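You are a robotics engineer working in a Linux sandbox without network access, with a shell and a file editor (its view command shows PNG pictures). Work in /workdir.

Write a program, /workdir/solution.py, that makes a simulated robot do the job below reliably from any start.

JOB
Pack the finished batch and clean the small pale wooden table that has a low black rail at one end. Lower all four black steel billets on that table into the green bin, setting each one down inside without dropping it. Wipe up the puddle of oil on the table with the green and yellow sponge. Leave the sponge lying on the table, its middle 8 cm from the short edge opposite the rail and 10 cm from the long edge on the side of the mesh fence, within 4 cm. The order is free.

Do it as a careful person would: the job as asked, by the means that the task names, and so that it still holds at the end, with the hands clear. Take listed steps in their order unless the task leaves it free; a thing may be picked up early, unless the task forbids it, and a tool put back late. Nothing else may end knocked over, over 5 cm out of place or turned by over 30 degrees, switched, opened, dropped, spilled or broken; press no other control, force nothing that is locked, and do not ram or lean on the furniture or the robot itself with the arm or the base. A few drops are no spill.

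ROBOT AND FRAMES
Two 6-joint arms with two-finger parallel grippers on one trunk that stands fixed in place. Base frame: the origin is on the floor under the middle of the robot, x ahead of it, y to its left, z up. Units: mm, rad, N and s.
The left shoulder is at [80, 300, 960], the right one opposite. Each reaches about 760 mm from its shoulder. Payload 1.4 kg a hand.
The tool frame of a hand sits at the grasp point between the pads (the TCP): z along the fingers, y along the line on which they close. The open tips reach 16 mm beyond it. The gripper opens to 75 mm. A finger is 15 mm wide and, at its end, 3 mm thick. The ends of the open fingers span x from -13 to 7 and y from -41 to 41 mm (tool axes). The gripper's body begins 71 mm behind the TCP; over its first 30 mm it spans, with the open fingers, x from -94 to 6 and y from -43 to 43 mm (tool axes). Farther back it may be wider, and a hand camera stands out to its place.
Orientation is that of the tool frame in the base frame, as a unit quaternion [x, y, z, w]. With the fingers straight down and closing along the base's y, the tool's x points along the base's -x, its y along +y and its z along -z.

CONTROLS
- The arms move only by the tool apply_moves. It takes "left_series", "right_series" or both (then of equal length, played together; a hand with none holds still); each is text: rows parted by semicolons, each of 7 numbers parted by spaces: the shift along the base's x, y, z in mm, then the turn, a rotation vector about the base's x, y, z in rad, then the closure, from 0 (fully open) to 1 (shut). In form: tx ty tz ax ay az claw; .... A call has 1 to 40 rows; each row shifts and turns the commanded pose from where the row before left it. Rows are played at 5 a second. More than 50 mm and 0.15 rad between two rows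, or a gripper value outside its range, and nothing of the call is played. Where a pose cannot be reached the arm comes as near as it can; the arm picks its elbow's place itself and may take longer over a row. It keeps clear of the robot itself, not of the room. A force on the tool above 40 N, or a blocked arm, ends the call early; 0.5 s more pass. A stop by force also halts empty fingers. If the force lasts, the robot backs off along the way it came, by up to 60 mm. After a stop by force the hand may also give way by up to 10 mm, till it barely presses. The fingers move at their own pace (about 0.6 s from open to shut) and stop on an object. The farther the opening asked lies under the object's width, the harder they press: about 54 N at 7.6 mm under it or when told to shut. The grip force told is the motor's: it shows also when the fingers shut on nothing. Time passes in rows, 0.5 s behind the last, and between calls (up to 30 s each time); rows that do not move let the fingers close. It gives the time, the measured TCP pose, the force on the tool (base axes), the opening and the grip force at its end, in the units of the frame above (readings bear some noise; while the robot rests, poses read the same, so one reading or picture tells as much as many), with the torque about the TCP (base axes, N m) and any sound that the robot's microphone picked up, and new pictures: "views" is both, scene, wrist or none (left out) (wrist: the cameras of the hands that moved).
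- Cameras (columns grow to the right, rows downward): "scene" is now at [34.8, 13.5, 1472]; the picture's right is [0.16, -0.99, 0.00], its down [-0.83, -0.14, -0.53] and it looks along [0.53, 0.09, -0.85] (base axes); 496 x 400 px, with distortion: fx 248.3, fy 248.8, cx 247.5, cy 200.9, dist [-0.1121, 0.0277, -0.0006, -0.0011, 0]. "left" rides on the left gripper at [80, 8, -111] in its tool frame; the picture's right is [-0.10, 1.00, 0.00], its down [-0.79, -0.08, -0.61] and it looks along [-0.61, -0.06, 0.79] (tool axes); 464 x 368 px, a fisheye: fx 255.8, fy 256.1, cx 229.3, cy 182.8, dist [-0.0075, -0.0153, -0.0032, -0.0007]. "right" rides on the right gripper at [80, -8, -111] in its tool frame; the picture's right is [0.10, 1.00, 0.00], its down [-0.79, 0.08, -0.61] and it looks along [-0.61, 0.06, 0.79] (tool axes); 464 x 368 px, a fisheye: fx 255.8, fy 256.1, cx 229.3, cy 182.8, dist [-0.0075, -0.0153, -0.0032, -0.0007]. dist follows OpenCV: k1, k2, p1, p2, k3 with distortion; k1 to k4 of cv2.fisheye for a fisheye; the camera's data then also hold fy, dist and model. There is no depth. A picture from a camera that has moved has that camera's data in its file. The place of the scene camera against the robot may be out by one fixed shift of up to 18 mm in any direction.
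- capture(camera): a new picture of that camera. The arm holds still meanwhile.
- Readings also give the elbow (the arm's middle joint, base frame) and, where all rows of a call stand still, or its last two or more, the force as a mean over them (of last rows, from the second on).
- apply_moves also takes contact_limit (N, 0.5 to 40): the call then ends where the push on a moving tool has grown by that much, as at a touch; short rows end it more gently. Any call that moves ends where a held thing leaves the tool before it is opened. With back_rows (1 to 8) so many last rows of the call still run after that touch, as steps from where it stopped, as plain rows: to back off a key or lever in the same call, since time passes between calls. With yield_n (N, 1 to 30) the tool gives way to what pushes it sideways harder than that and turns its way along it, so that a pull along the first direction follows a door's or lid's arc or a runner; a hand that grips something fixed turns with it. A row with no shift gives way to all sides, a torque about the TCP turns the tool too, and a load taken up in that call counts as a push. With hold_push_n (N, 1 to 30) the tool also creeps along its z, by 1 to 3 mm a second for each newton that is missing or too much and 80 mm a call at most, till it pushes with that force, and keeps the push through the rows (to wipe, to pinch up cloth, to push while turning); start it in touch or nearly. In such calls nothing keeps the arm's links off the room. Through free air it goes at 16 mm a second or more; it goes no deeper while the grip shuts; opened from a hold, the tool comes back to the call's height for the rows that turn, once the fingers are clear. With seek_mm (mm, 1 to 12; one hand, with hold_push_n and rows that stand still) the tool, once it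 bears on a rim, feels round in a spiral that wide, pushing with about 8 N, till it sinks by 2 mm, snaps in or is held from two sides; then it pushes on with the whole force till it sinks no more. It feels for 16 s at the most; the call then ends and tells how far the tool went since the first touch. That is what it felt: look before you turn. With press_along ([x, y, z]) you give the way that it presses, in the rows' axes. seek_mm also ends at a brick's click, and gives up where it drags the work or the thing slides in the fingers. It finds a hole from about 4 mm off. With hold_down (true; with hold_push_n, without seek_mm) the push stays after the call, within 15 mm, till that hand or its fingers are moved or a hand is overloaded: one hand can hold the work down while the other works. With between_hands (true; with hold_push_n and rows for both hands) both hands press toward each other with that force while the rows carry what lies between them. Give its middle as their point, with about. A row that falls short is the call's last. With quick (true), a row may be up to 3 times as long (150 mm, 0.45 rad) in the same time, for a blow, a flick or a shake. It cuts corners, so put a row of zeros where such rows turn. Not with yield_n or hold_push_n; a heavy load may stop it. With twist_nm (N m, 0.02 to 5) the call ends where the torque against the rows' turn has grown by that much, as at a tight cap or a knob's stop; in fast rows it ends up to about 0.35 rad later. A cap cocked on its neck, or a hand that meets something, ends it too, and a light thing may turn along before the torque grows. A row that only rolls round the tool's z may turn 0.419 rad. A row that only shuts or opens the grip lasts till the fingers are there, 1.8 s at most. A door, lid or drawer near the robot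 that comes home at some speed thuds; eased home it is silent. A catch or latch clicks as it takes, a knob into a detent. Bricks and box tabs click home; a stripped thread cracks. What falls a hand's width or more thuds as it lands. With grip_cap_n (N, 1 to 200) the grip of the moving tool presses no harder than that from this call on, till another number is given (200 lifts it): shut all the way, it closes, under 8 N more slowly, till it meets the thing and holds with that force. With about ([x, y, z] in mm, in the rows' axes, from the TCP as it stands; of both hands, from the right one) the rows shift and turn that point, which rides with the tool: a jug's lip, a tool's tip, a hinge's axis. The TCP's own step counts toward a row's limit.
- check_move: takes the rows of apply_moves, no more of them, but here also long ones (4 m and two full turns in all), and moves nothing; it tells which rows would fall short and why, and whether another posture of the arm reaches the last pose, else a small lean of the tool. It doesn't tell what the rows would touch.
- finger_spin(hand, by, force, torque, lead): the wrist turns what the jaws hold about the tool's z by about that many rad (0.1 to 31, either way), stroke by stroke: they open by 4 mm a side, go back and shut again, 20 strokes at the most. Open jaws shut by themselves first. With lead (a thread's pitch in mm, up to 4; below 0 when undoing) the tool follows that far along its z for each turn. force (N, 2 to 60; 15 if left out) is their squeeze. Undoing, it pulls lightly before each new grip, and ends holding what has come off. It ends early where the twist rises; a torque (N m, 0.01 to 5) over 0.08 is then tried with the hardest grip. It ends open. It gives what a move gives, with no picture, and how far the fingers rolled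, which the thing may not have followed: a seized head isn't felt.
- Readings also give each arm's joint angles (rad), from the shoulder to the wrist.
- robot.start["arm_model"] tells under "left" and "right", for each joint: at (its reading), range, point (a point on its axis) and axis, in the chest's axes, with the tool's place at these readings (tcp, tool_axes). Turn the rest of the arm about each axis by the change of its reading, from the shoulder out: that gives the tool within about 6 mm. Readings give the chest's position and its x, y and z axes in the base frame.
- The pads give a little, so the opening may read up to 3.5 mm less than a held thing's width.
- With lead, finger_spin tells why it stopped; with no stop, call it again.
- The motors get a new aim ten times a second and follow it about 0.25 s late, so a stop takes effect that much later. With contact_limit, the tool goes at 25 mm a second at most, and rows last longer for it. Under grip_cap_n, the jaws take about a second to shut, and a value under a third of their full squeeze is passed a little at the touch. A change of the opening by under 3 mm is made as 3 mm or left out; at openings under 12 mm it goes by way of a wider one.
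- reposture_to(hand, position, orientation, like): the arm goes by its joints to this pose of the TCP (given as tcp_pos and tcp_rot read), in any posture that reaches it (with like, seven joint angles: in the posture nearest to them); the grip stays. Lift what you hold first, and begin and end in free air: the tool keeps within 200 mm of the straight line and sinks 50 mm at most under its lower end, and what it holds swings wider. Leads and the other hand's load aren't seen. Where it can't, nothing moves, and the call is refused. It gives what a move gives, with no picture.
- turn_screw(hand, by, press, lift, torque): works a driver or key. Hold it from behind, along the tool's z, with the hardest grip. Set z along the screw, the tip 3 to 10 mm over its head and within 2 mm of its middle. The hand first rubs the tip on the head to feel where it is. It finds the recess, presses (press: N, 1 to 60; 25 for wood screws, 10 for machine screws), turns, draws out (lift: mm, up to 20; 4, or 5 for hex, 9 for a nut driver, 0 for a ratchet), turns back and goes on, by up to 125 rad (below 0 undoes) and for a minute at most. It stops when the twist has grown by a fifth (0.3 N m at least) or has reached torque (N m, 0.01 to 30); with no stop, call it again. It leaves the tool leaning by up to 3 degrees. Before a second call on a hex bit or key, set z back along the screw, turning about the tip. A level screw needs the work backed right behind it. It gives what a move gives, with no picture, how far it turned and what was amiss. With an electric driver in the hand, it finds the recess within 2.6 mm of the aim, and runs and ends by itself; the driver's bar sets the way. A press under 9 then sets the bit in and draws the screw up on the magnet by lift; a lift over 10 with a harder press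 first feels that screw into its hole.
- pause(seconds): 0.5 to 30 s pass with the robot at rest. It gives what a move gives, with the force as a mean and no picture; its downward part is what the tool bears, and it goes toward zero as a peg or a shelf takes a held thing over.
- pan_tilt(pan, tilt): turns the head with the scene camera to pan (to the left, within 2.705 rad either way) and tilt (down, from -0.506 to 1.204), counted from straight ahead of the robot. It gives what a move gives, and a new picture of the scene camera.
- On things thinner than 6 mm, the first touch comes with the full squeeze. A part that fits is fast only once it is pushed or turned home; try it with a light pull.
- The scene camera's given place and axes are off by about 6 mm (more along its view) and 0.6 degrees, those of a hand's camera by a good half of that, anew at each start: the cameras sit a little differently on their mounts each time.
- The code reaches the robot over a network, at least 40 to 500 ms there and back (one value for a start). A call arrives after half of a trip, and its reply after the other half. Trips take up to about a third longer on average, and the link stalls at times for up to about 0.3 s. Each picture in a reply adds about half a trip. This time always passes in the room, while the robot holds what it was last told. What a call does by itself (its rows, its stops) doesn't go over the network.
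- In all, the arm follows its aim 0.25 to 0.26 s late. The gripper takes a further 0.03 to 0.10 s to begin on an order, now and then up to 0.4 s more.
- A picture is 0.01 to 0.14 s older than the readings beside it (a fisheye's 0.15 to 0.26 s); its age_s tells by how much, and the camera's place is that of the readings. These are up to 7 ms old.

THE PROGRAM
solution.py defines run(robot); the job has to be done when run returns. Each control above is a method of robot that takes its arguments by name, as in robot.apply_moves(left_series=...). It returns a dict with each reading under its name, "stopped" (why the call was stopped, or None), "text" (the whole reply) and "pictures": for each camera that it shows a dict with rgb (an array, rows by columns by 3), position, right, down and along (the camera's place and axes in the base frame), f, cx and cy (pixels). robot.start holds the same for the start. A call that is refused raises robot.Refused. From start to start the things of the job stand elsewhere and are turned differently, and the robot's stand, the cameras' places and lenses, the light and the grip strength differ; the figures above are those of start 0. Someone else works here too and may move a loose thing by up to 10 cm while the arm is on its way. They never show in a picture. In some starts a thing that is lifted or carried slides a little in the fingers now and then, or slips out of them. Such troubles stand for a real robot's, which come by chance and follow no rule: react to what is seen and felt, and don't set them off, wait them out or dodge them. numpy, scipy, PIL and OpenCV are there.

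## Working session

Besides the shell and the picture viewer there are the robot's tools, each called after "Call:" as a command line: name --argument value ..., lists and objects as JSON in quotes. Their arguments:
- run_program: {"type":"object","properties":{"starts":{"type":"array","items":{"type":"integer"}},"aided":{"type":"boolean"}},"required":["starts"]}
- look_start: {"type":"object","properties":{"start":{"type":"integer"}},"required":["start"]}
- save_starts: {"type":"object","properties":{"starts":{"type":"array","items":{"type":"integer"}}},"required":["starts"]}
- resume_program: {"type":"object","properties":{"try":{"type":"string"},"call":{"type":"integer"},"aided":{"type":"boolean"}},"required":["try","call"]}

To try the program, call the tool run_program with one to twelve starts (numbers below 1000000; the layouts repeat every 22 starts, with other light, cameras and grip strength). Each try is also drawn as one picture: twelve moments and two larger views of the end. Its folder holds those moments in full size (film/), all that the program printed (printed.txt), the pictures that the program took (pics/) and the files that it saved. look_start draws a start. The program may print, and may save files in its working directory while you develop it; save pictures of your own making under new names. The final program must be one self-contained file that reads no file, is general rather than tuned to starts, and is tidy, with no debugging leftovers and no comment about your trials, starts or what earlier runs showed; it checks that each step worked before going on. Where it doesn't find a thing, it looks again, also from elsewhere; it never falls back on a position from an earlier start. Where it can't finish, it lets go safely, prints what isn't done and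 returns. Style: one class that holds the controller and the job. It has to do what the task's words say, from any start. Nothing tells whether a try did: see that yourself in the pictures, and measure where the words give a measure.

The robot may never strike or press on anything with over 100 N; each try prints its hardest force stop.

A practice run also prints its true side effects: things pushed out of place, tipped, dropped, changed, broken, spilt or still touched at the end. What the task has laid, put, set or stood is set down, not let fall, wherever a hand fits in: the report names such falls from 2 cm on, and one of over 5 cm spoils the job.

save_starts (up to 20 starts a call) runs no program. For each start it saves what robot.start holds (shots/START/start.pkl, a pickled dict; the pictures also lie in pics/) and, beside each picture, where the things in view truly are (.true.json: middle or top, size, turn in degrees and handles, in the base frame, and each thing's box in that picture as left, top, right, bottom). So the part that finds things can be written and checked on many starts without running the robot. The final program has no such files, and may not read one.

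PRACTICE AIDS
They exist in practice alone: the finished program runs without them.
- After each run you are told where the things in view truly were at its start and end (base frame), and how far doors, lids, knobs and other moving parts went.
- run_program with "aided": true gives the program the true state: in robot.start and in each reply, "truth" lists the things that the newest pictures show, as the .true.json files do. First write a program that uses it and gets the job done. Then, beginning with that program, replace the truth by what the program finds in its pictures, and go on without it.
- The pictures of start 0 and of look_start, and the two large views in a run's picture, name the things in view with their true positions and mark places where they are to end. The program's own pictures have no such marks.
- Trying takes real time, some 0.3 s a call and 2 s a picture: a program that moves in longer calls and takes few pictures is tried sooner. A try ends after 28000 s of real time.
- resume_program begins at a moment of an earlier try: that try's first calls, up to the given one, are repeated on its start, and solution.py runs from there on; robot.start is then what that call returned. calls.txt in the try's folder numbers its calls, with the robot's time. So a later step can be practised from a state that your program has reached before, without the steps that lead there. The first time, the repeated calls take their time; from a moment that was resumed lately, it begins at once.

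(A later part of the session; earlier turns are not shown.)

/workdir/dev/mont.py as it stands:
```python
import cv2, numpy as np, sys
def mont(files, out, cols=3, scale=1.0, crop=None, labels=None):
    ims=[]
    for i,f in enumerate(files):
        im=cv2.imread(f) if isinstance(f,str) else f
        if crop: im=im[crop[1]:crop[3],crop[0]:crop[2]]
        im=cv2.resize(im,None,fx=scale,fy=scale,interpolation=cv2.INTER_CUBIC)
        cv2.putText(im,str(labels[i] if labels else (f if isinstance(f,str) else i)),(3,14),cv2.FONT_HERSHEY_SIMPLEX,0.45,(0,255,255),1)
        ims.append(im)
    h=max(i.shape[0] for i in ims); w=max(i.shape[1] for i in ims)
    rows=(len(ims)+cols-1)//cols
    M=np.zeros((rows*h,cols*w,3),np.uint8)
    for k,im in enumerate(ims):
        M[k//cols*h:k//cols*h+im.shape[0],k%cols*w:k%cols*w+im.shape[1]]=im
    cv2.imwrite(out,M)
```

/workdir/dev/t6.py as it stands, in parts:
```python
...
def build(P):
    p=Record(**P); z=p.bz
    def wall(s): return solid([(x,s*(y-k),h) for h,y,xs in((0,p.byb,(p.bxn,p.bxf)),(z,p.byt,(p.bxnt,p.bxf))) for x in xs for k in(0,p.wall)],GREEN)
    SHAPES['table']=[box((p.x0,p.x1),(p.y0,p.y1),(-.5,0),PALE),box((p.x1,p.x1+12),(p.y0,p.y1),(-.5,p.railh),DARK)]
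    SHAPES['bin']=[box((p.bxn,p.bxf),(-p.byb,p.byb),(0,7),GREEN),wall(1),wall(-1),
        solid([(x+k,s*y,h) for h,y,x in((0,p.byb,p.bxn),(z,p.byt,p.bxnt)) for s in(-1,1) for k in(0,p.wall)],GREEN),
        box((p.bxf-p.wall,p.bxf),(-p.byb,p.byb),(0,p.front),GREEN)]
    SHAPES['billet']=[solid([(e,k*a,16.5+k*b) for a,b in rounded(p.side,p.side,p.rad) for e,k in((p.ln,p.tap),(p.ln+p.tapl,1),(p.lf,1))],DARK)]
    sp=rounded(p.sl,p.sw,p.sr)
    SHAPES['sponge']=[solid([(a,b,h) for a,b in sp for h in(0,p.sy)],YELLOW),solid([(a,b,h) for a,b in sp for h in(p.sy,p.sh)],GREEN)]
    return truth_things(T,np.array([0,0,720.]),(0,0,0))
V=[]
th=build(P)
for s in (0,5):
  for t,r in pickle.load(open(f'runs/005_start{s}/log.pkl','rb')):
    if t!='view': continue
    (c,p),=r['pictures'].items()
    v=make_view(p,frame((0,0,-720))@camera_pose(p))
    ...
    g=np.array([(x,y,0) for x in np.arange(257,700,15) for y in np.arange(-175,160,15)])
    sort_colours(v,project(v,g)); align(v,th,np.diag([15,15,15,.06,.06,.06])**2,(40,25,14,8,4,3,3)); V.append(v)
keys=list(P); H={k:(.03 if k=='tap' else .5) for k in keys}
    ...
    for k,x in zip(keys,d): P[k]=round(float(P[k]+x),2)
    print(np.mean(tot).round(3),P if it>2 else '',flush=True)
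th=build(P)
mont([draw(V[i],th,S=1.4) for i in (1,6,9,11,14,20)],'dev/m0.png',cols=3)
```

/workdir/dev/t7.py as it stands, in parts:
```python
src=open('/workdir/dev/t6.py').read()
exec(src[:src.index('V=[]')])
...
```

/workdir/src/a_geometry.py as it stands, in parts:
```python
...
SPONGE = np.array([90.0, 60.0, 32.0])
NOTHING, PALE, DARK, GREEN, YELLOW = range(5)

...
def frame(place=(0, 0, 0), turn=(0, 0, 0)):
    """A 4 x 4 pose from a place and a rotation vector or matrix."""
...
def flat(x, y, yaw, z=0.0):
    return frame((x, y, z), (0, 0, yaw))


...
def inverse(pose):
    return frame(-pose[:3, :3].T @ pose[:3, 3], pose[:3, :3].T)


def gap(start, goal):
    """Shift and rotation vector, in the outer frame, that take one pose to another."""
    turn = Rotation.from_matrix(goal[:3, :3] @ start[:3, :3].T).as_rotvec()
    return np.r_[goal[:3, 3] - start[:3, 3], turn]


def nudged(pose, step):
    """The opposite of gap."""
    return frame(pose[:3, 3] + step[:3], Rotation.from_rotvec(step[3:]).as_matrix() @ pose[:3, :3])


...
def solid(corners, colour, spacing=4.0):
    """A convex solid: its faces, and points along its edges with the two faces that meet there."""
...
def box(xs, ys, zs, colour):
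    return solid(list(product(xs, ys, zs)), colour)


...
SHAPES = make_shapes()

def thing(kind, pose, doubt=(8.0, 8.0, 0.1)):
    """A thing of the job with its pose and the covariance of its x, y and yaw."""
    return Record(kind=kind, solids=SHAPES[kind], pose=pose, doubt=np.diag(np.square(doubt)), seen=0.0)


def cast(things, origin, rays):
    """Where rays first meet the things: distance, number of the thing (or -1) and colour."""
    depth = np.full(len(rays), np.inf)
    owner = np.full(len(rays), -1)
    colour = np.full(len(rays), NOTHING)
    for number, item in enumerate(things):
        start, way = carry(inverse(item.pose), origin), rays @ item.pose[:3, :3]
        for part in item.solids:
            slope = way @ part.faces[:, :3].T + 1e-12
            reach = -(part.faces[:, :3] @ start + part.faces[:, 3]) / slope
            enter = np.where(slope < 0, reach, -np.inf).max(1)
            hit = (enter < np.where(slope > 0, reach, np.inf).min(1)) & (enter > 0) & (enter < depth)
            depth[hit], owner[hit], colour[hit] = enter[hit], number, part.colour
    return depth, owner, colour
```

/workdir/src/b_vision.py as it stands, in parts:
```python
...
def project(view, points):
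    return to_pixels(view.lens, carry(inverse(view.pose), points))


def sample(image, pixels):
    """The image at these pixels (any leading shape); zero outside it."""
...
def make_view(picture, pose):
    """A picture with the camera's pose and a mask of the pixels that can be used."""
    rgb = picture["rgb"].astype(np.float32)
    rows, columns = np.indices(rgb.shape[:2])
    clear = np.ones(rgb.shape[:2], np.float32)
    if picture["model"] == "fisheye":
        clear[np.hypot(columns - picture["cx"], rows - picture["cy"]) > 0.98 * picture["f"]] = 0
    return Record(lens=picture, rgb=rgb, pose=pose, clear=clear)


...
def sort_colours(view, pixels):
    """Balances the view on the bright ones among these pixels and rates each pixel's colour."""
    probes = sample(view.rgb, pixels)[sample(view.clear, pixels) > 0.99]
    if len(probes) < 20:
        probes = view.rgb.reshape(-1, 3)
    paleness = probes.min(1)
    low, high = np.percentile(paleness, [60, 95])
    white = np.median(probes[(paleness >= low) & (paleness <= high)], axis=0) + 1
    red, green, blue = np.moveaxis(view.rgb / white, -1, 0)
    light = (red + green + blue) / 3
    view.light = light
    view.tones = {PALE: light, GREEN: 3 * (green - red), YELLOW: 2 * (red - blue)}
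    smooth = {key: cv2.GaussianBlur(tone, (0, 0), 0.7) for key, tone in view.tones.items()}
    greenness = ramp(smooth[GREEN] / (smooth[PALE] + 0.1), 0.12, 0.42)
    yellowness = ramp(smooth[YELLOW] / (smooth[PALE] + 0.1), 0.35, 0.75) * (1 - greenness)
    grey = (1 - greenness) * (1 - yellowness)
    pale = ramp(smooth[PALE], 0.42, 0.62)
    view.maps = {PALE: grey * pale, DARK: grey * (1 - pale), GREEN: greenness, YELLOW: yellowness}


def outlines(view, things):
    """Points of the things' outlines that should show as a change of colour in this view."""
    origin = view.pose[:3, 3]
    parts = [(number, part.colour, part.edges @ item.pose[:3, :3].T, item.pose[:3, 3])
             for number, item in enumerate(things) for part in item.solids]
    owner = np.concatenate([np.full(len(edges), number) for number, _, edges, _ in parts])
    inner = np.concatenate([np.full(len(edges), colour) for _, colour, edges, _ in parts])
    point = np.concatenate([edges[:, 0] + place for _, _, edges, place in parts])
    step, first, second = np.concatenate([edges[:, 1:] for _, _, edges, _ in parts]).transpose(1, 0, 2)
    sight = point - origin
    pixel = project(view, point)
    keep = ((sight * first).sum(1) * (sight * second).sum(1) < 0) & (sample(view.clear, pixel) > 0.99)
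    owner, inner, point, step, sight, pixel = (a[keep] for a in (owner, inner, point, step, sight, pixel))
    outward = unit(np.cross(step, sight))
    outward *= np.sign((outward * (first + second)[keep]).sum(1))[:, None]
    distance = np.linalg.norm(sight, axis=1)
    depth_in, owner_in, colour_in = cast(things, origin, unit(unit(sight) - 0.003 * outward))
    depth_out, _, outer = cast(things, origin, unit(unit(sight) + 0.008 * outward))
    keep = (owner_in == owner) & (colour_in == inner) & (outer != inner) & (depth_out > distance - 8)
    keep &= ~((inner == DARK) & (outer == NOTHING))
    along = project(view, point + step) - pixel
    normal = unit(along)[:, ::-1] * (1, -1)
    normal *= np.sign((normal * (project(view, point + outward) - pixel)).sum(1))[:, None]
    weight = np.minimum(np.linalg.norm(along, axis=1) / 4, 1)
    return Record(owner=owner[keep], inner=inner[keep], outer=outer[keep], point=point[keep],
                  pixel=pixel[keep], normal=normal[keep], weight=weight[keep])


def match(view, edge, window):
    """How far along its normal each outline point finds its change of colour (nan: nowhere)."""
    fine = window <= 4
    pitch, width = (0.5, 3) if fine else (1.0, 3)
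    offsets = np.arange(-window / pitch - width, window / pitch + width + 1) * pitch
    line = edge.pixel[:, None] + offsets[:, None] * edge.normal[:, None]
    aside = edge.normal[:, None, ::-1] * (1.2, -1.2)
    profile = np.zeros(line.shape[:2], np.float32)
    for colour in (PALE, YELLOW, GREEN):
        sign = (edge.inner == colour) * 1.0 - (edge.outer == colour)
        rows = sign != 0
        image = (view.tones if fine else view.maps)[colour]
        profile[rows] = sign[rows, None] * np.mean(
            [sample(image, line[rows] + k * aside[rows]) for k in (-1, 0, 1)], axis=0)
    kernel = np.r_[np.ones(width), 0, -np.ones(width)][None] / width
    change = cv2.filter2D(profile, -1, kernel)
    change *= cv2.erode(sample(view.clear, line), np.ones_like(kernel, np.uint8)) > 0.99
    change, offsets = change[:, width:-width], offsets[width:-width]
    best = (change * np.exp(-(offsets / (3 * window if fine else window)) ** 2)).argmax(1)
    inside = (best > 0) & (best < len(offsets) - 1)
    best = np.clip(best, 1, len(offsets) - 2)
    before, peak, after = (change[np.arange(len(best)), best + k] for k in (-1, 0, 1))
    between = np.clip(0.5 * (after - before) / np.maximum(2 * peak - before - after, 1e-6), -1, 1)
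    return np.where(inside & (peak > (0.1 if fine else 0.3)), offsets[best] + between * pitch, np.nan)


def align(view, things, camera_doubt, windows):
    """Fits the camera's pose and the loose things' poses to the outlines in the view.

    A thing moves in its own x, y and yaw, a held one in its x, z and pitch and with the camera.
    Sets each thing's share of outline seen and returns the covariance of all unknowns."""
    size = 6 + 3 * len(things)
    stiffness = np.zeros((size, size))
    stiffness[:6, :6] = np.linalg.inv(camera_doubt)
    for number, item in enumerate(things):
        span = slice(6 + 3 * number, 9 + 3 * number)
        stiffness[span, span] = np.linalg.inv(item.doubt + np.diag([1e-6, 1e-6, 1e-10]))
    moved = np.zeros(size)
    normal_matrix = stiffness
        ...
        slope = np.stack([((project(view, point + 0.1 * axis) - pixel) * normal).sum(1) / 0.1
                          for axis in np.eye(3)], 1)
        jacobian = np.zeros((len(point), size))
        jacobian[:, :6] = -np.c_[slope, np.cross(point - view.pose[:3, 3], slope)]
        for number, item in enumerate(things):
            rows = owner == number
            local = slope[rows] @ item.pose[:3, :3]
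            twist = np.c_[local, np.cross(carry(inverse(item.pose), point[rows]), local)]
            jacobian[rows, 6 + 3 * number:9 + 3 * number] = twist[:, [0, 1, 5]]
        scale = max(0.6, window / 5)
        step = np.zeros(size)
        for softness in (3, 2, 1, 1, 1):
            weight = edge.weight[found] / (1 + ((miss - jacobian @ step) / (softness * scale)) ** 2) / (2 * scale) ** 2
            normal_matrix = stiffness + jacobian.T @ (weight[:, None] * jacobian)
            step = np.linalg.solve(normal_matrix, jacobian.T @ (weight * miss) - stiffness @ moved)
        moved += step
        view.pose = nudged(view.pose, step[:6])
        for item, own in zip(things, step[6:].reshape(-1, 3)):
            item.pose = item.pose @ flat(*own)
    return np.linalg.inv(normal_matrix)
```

View /workdir/dev/m0.png

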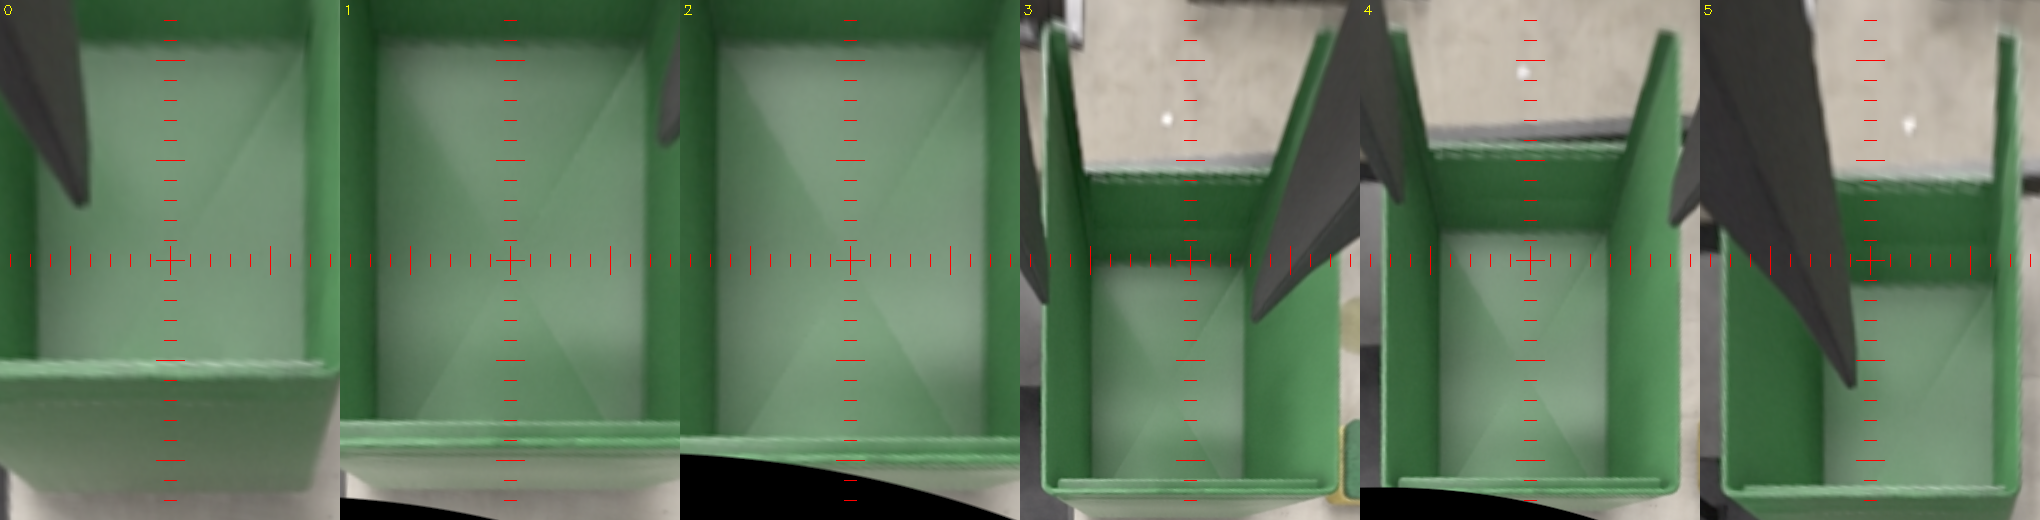

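```bash
cd /workdir
python3 - <<'E'
import re
s=open('/workdir/src/a_geometry.py').read()
s=s.replace("NOTHING, PALE, DARK, GREEN, YELLOW = range(5)","NOTHING, PALE, DARK, GREEN, YELLOW, SHEEN = range(6)")
a=s.index("def thing(kind"); b=s.index("def cast(")
s=s[:a]+'''def thing(kind, pose, doubt=(8.0, 8.0, 0.1), free=(0, 1, 5), held=False):
    """A thing with its pose, the three ways in which that may be off, and their covariance."""
    return Record(kind=kind, solids=SHAPES[kind], pose=pose, free=list(free), held=held,
                  doubt=np.diag(np.square(doubt)), shown=0.0, seen=0.0)


'''+s[b:]
open('/workdir/src/a_geometry.py','w').write(s)
s=open('/workdir/src/b_vision.py').read()
s=s.replace("def outlines(view, things):","def outlines(view, things):")
s=s.replace("""    keep &= ~((inner == DARK) & (outer == NOTHING))
""","""    if not view.on_fingers:
        keep &= ~((inner == DARK) & (outer == NOTHING))
""")
s=s.replace("return Record(lens=picture, rgb=rgb, pose=pose, clear=clear)","return Record(lens=picture, rgb=rgb, pose=pose, clear=clear, on_fingers=False)")
s=s.replace("""    view.light = light
    view.tones = {PALE: light, GREEN: 3 * (green - red), YELLOW: 2 * (red - blue)}
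""","""    view.tones = {PALE: light, DARK: -light, SHEEN: 2 * (red + blue),
                  GREEN: 3 * (green - red), YELLOW: 2 * (red - blue)}
""")
s=s.replace("""    view.maps = {PALE: grey * pale, DARK: grey * (1 - pale), GREEN: greenness, YELLOW: yellowness}""",
"""    view.maps = {PALE: grey * pale, DARK: grey * (1 - pale), GREEN: greenness, YELLOW: yellowness,
                 SHEEN: np.zeros_like(grey)}""")
a=s.index("    for colour in (PALE, YELLOW, GREEN):"); b=s.index("    kernel = np.r_")
s=s[:a]+'''    crease = (edge.inner == SHEEN) & (edge.outer == GREEN)
    inner, outer = (np.where((side == SHEEN) & ~crease, GREEN, side) for side in (edge.inner, edge.outer))
    for colour in (DARK, PALE, YELLOW, GREEN, SHEEN):
        sign = (inner == colour) * 1.0 - (outer == colour)
        rows = sign != 0
        image = (view.tones if fine else view.maps)[colour]
        profile[rows] = sign[rows, None] * np.mean(
            [sample(image, line[rows] + k * aside[rows]) for k in (-1, 0, 1)], axis=0)
'''+s[b:]
s=s.replace("""    keep = (owner_in == owner) & (colour_in == inner) & (outer != inner) & (depth_out > distance - 8)
""","""    keep = (owner_in == owner) & (colour_in == inner) & (outer != inner) & (depth_out > distance - 8)
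    keep &= ~((inner == GREEN) & (outer == SHEEN))
""")
s=s.replace("""            jacobian[rows, 6 + 3 * number:9 + 3 * number] = twist[:, [0, 1, 5]]
""","""            jacobian[rows, 6 + 3 * number:9 + 3 * number] = twist[:, item.free]
            if item.held:
                jacobian[rows, :6] = 0
""")
s=s.replace("""        view.pose = nudged(view.pose, step[:6])
        for item, own in zip(things, step[6:].reshape(-1, 3)):
            item.pose = item.pose @ flat(*own)
""","""        before, view.pose = view.pose, nudged(view.pose, step[:6])
        for item, own in zip(things, step[6:].reshape(-1, 3)):
            twist = np.zeros(6)
            twist[item.free] = own
            item.pose = item.pose @ frame(twist[:3], twist[3:])
            if item.held:
                item.pose = view.pose @ inverse(before) @ item.pose
""")
s=s.replace("""    A thing moves in its own x, y and yaw, a held one in its x, z and pitch and with the camera.
""","")
open('/workdir/src/b_vision.py','w').write(s)
s=open('/workdir/dev/t6.py').read()
a=s.index("P=dict("); b=s.index("    SHAPES['billet']")
s=s[:a]+'''P=dict(x0=244.1,x1=719.2,y0=-185.5,y1=163,railh=20, bxn=-113.3,bxf=113,bxft=116,byb=70.6,byt=74.7,bz=124.8,wall=4,fl=9,front=66,frx=116,bxnt=-114.4,fy=67,fx=108,fz=7,
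       ln=-49.1,lf=47,side=16.05,rad=5.7,tap=.61,tapl=11.6, sl=46.7,sw=31.95,sh=29.85,sy=24.8,sr=7.6)
def build(P):
    p=Record(**P); z=p.bz
    def wall(s): return solid([(x,s*y,h) for h,ys,xs in((0,(p.byb,p.fy+.3),(p.bxn,p.bxf)),(z,(p.byt,p.byt-4),(p.bxnt,p.bxft))) for x in xs for y in ys],GREEN)
    def fl(s): return solid([(x-j,s*(y-k),h) for h,y,x in((60,(p.byb+p.byt)/2,(p.bxf+p.bxft)/2),(z,p.byt,p.bxft)) for j in(.5,4) for k in(1,p.fl)],GREEN)
    SHAPES['table']=[box((p.x0,p.x1),(p.y0,p.y1),(-.5,0),PALE),box((p.x1,p.x1+12),(p.y0,p.y1),(-.5,p.railh),DARK)]
    SHAPES['bin']=[box((-p.fx,p.fx),(-p.fy,p.fy),(p.fz-.1,p.fz),SHEEN),wall(1),wall(-1),fl(1),fl(-1),
        solid([(x,s*y,h) for h,y,xs in((0,p.byb,(p.bxn,-p.fx)),(z,p.byt,(p.bxnt,-p.fx))) for s in(-1,1) for x in xs],GREEN),
        solid([(x,s*p.byb,h) for h,xs in((0,(p.fx,p.bxf)),(p.front,(p.frx-4,p.frx))) for s in(-1,1) for x in xs],GREEN)]
'''+s[s.index("    SHAPES['billet']"):]
s=s.replace("(40,25,14,8,4,3,3)); V.append(v)","(40,25,14,8,4,3,3)); V.append(v)").replace("    if t!='view': continue\n","    if t!='view': continue\n")
s=s.replace("    sort_colours(v,project(v,g)); align(v,th,np.diag([15,15,15,.06,.06,.06])**2,(40,25,14,8,4,3,3)); V.append(v)",
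"""    sort_colours(v,project(v,g)); read=v.pose
    if (s,c) in last: v.pose=nudged(read,last[s,c]); align(v,th,np.diag([6,6,6,.015,.015,.015])**2,(16,10,6,4,3,3))
    else: align(v,th,np.diag([15,15,15,.06,.06,.06])**2,(40,25,14,8,4,3,3))
    last[s,c]=gap(read,v.pose); V.append(v)""").replace("V=[]\n","V=[];last={}\n")
s=s.replace("for s in (0,5):","for s in (0,5):").replace("P if it>2","P if it>3").replace("(1,6,9,11,14,20)","(7,9,10,11,17,20)")
s=s.replace("th=build(P)\nmont","th=build(P)\nprint([round(float((align(v,th,np.eye(6)*1e-9,(3,)),th[2].seen)[1]),2) for v in V])\nmont")
open('/workdir/dev/t6.py','w').write(s)
E
time python3 dev/t6.py
```

```text
0.34 
0.341 
0.321 
0.315 
0.313 {'x0': 243.94, 'x1': 719.12, 'y0': -185.64, 'y1': 163.1, 'railh': 19.73, 'bxn': -113.36, 'bxf': 112.29, 'bxft': 117.04, 'byb': 70.32, 'byt': 75.02, 'bz': 124.64, 'wall': 3.73, 'fl': 10.32, 'front': 68.43, 'frx': 116.91, 'bxnt': -114.58, 'fy': 67.13, 'fx': 109.31, 'fz': 4.36, 'ln': -49.3, 'lf': 46.92, 'side': 16.05, 'rad': 5.72, 'tap': 0.61, 'tapl': 11.7, 'sl': 46.78, 'sw': 31.97, 'sh': 30.01, 'sy': 24.93, 'sr': 7.53}
[0.92, 0.69, 0.8, 0.73, 0.91, 0.99, 0.97, 0.95, 0.95, 0.9, 0.88, 0.79, 0.92, 0.99, 0.99, 0.93, 0.79, 0.05, 0.76, 0.95, 0.92, 1.0, 0.84, 0.48, 0.93, 0.79, 0.93, 0.73, 0.91, 0.96, 0.95, 0.96, 0.98, 0.92, 0.94, 0.67, 0.91, 0.98, 0.99, 0.88, 0.77, 0.93, 0.81, 0.97, 0.95, 1.0, 0.84, 0.31]
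real	1m27.941s
user	1m28.125s
sys	0m0.840s
```

View /workdir/dev/m0.png

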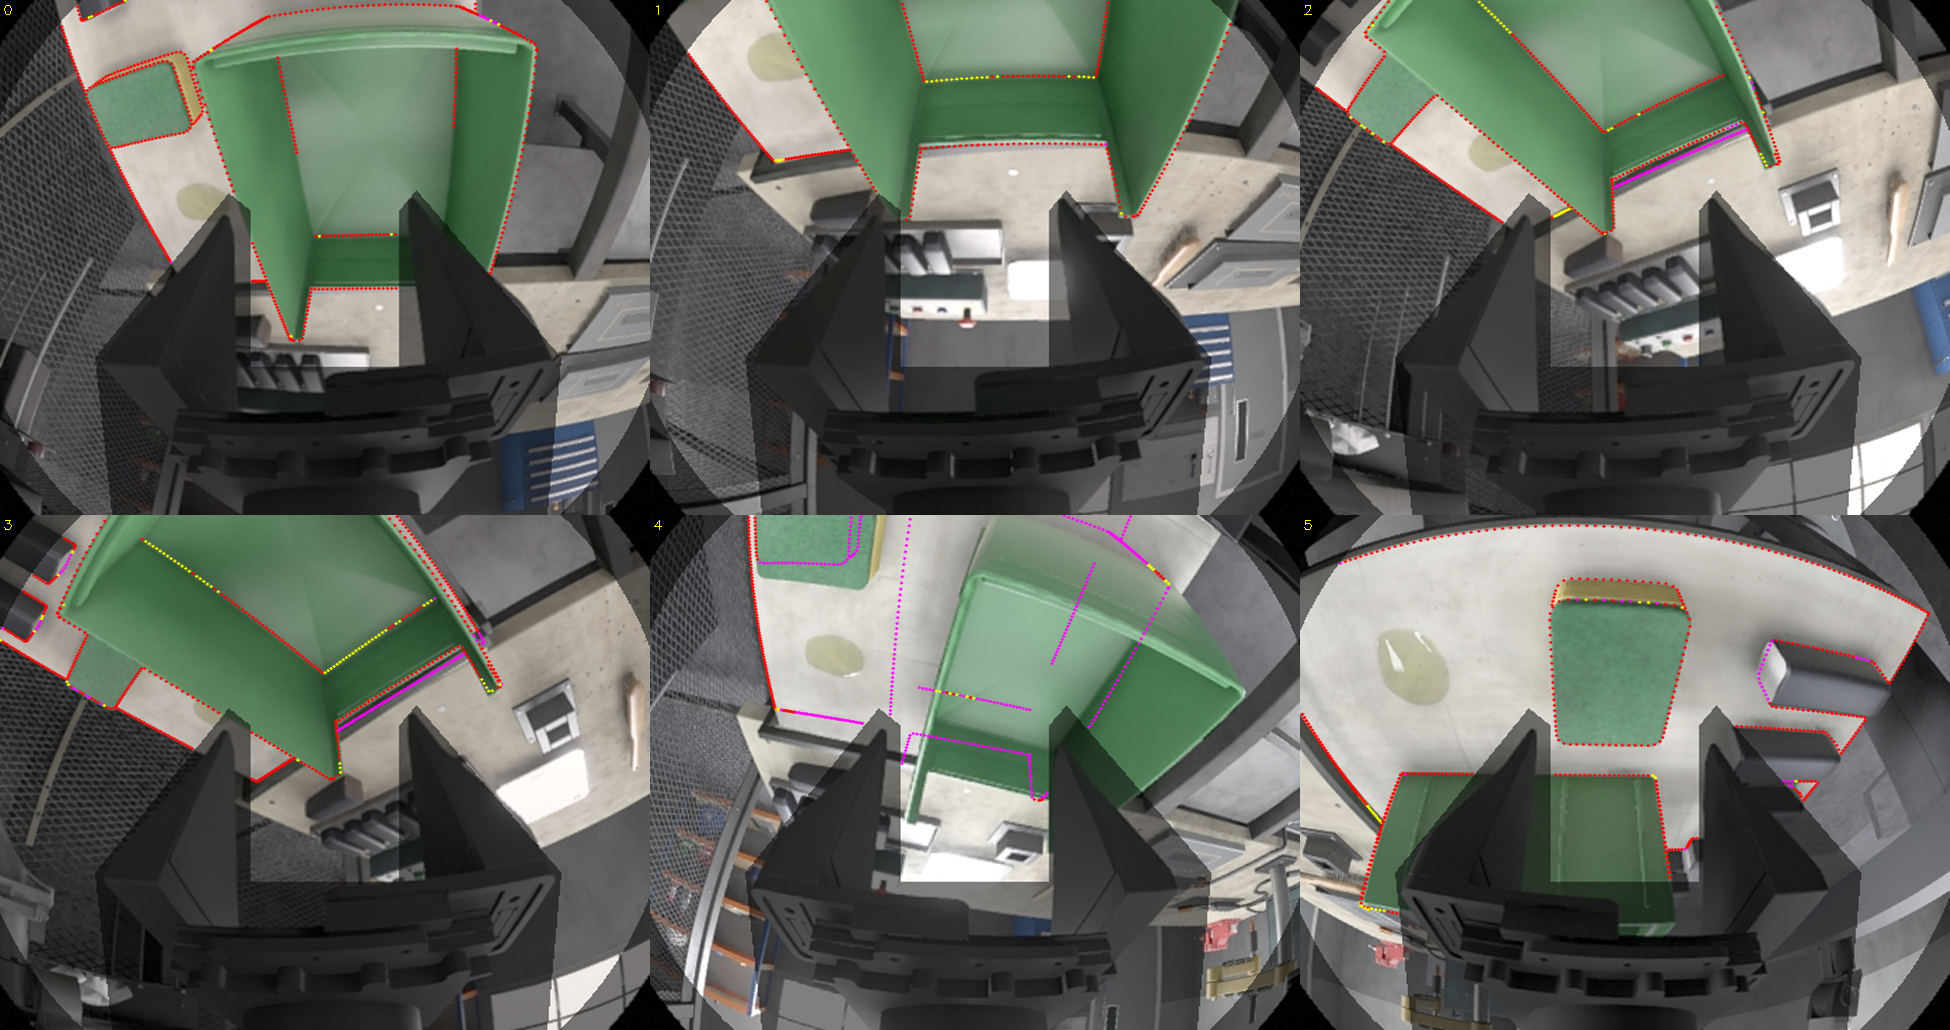

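```bash
cd /workdir && ls -la . src dev runs && cat src/a_geometry.py
```

```text
.:
total 40
drwxr-xr-x  8 agent agent 4096 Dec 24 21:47 .
drwxr-xr-x 22 root  root  4096 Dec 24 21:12 ..
drwxr-xr-x  2 agent agent 4096 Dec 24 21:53 dev
drwxr-xr-x  2 agent agent 4096 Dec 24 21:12 pics
drwxr-xr-x  7 agent agent 4096 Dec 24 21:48 runs
drwxr-xr-x 42 agent agent 4096 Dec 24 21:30 shots
-rw-r--r--  1 agent agent 3099 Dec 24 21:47 solution.py
drwxr-xr-x  2 agent agent 4096 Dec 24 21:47 src
drwxr-xr-x  3 agent agent 4096 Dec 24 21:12 start0

dev:
total 4940
drwxr-xr-x 2 agent agent    4096 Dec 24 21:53 .
drwxr-xr-x 8 agent agent    4096 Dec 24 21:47 ..
-rw-r--r-- 1 agent agent    2250 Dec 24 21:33 cam.py
-rw-r--r-- 1 agent agent    1989 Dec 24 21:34 explore_base.py
-rw-r--r-- 1 agent agent    1472 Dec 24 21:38 kin.py
-rw-r--r-- 1 agent agent    1235 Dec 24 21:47 lib.py
-rw-r--r-- 1 agent agent 2736949 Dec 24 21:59 m0.png
-rw-r--r-- 1 agent agent 2257955 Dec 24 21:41 m1.png
-rw-r--r-- 1 agent agent     760 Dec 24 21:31 mont.py
-rw-r--r-- 1 agent agent     721 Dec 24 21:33 t1.py
-rw-r--r-- 1 agent agent    1269 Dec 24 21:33 t2.py
-rw-r--r-- 1 agent agent     709 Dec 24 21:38 t3.py
-rw-r--r-- 1 agent agent    1168 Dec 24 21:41 t4.py
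-rw-r--r-- 1 agent agent     990 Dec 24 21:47 t5.py
-rw-r--r-- 1 agent agent    3975 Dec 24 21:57 t6.py
-rw-r--r-- 1 agent agent    2675 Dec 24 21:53 t7.py

runs:
total 28
drwxr-xr-x 7 agent agent 4096 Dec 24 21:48 .
drwxr-xr-x 8 agent agent 4096 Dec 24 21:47 ..
drwxr-xr-x 4 agent agent 4096 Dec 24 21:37 003_start0
drwxr-xr-x 4 agent agent 4096 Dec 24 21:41 004_start0
drwxr-xr-x 4 agent agent 4096 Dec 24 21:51 005_start0
drwxr-xr-x 4 agent agent 4096 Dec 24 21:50 005_start2
drwxr-xr-x 4 agent agent 4096 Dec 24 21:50 005_start5

src:
total 28
drwxr-xr-x 2 agent agent 4096 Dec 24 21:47 .
drwxr-xr-x 8 agent agent 4096 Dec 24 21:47 ..
-rw-r--r-- 1 agent agent 5238 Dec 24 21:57 a_geometry.py
-rw-r--r-- 1 agent agent 9600 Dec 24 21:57 b_vision.py
from itertools import combinations, product
from types import SimpleNamespace as Record

import cv2
import numpy as np
from scipy.spatial import ConvexHull
from scipy.spatial.transform import Rotation

# Sizes in mm.  The table's frame: origin at the corner of its top that is near and right
# when one faces the rail, x toward the rail, z up.  A thing's frame: middle of its foot.
TABLE = np.array([470.0, 350.0])
BIN = np.array([235.0, 150.0, 125.0])
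BIN_WALL, BIN_FLOOR, BIN_FRONT, BIN_LIP = 5.0, 7.0, 65.0, 12.0
BILLET = np.array([99.0, 33.0, 33.0])
SPONGE = np.array([90.0, 60.0, 32.0])
NOTHING, PALE, DARK, GREEN, YELLOW, SHEEN = range(6)


# ---------------------------------------------------------------- frames and solids

def frame(place=(0, 0, 0), turn=(0, 0, 0)):
    """A 4 x 4 pose from a place and a rotation vector or matrix."""
    pose = np.eye(4)
    turn = np.array(turn, float)
    pose[:3, :3] = turn if turn.ndim == 2 else Rotation.from_rotvec(turn).as_matrix()
    pose[:3, 3] = place
    return pose


def flat(x, y, yaw, z=0.0):
    return frame((x, y, z), (0, 0, yaw))


def yaw_of(pose):
    return np.arctan2(pose[1, 0], pose[0, 0])


def carry(pose, points):
    return np.asarray(points, float) @ pose[:3, :3].T + pose[:3, 3]


def inverse(pose):
    return frame(-pose[:3, :3].T @ pose[:3, 3], pose[:3, :3].T)


def gap(start, goal):
    """Shift and rotation vector, in the outer frame, that take one pose to another."""
    turn = Rotation.from_matrix(goal[:3, :3] @ start[:3, :3].T).as_rotvec()
    return np.r_[goal[:3, 3] - start[:3, 3], turn]


def nudged(pose, step):
    """The opposite of gap."""
    return frame(pose[:3, 3] + step[:3], Rotation.from_rotvec(step[3:]).as_matrix() @ pose[:3, :3])


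def unit(vectors):
    return vectors / (np.linalg.norm(vectors, axis=-1, keepdims=True) + 1e-12)


def solid(corners, colour, spacing=4.0):
    """A convex solid: its faces, and points along its edges with the two faces that meet there."""
    corners = np.array(corners, float)
    faces = np.unique(ConvexHull(corners).equations.round(5), axis=0)
    on_face = abs(corners @ faces[:, :3].T + faces[:, 3]) < 0.05
    rows = []
    for a, b in combinations(range(len(faces)), 2):
        ends = corners[on_face[:, a] & on_face[:, b]]
        if len(ends) == 2:
            count = max(1, round(np.linalg.norm(ends[1] - ends[0]) / spacing))
            step = (ends[1] - ends[0]) / count
            rows += [(ends[0] + (k + 0.5) * step, step, faces[a, :3], faces[b, :3])
                     for k in range(count)]
    return Record(corners=corners, faces=faces, edges=np.array(rows), colour=colour)


def box(xs, ys, zs, colour):
    return solid(list(product(xs, ys, zs)), colour)


def rounded(half_a, half_b, radius):
    """The outline of a rectangle with rounded corners."""
    return [(sa * (half_a - radius + radius * np.cos(t)), sb * (half_b - radius + radius * np.sin(t)))
            for sa, sb, t in product((-1, 1), (-1, 1), np.radians([11, 45, 79]))]


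def make_shapes():
    x, y, z = BIN / (2, 2, 1)
    half, side = BILLET[:2] / 2
    sponge = rounded(SPONGE[0] / 2, SPONGE[1] / 2, 8)
    return {
        "table": [box((0, TABLE[0]), (0, TABLE[1]), (-0.5, 0), PALE),
                  box((TABLE[0], TABLE[0] + 12), (0, TABLE[1]), (-0.5, 20), DARK)],
        "bin": [box((-x, x), (-y, y), (0, BIN_FLOOR), GREEN),
                box((-x, x), (-y, BIN_WALL - y), (0, z), GREEN),
                box((-x, x), (y - BIN_WALL, y), (0, z), GREEN),
                box((-x, BIN_WALL - x), (-y, y), (0, z), GREEN),
                box((-x, BIN_LIP - x), (-y, y), (z - 15, z), GREEN),
                box((x - BIN_WALL, x), (-y, y), (0, BIN_FRONT), GREEN)],
        "billet": [solid([(end, k * a, side + k * b) for a, b in rounded(side, side, 6)
                          for end, k in ((-half, 0.7), (10 - half, 1), (half, 1))], DARK)],
        "sponge": [solid([(a, b, h) for a, b in sponge for h in (0, 24)], YELLOW),
                   solid([(a, b, h) for a, b in sponge for h in (24, SPONGE[2])], GREEN)],
    }


SHAPES = make_shapes()


def thing(kind, pose, doubt=(8.0, 8.0, 0.1), free=(0, 1, 5), held=False):
    """A thing with its pose, the three ways in which that may be off, and their covariance."""
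    return Record(kind=kind, solids=SHAPES[kind], pose=pose, free=list(free), held=held,
                  doubt=np.diag(np.square(doubt)), shown=0.0, seen=0.0)


def cast(things, origin, rays):
    """Where rays first meet the things: distance, number of the thing (or -1) and colour."""
    depth = np.full(len(rays), np.inf)
    owner = np.full(len(rays), -1)
    colour = np.full(len(rays), NOTHING)
    for number, item in enumerate(things):
        start, way = carry(inverse(item.pose), origin), rays @ item.pose[:3, :3]
        for part in item.solids:
            slope = way @ part.faces[:, :3].T + 1e-12
            reach = -(part.faces[:, :3] @ start + part.faces[:, 3]) / slope
            enter = np.where(slope < 0, reach, -np.inf).max(1)
            hit = (enter < np.where(slope > 0, reach, np.inf).min(1)) & (enter > 0) & (enter < depth)
            depth[hit], owner[hit], colour[hit] = enter[hit], number, part.colour
    return depth, owner, colour
```

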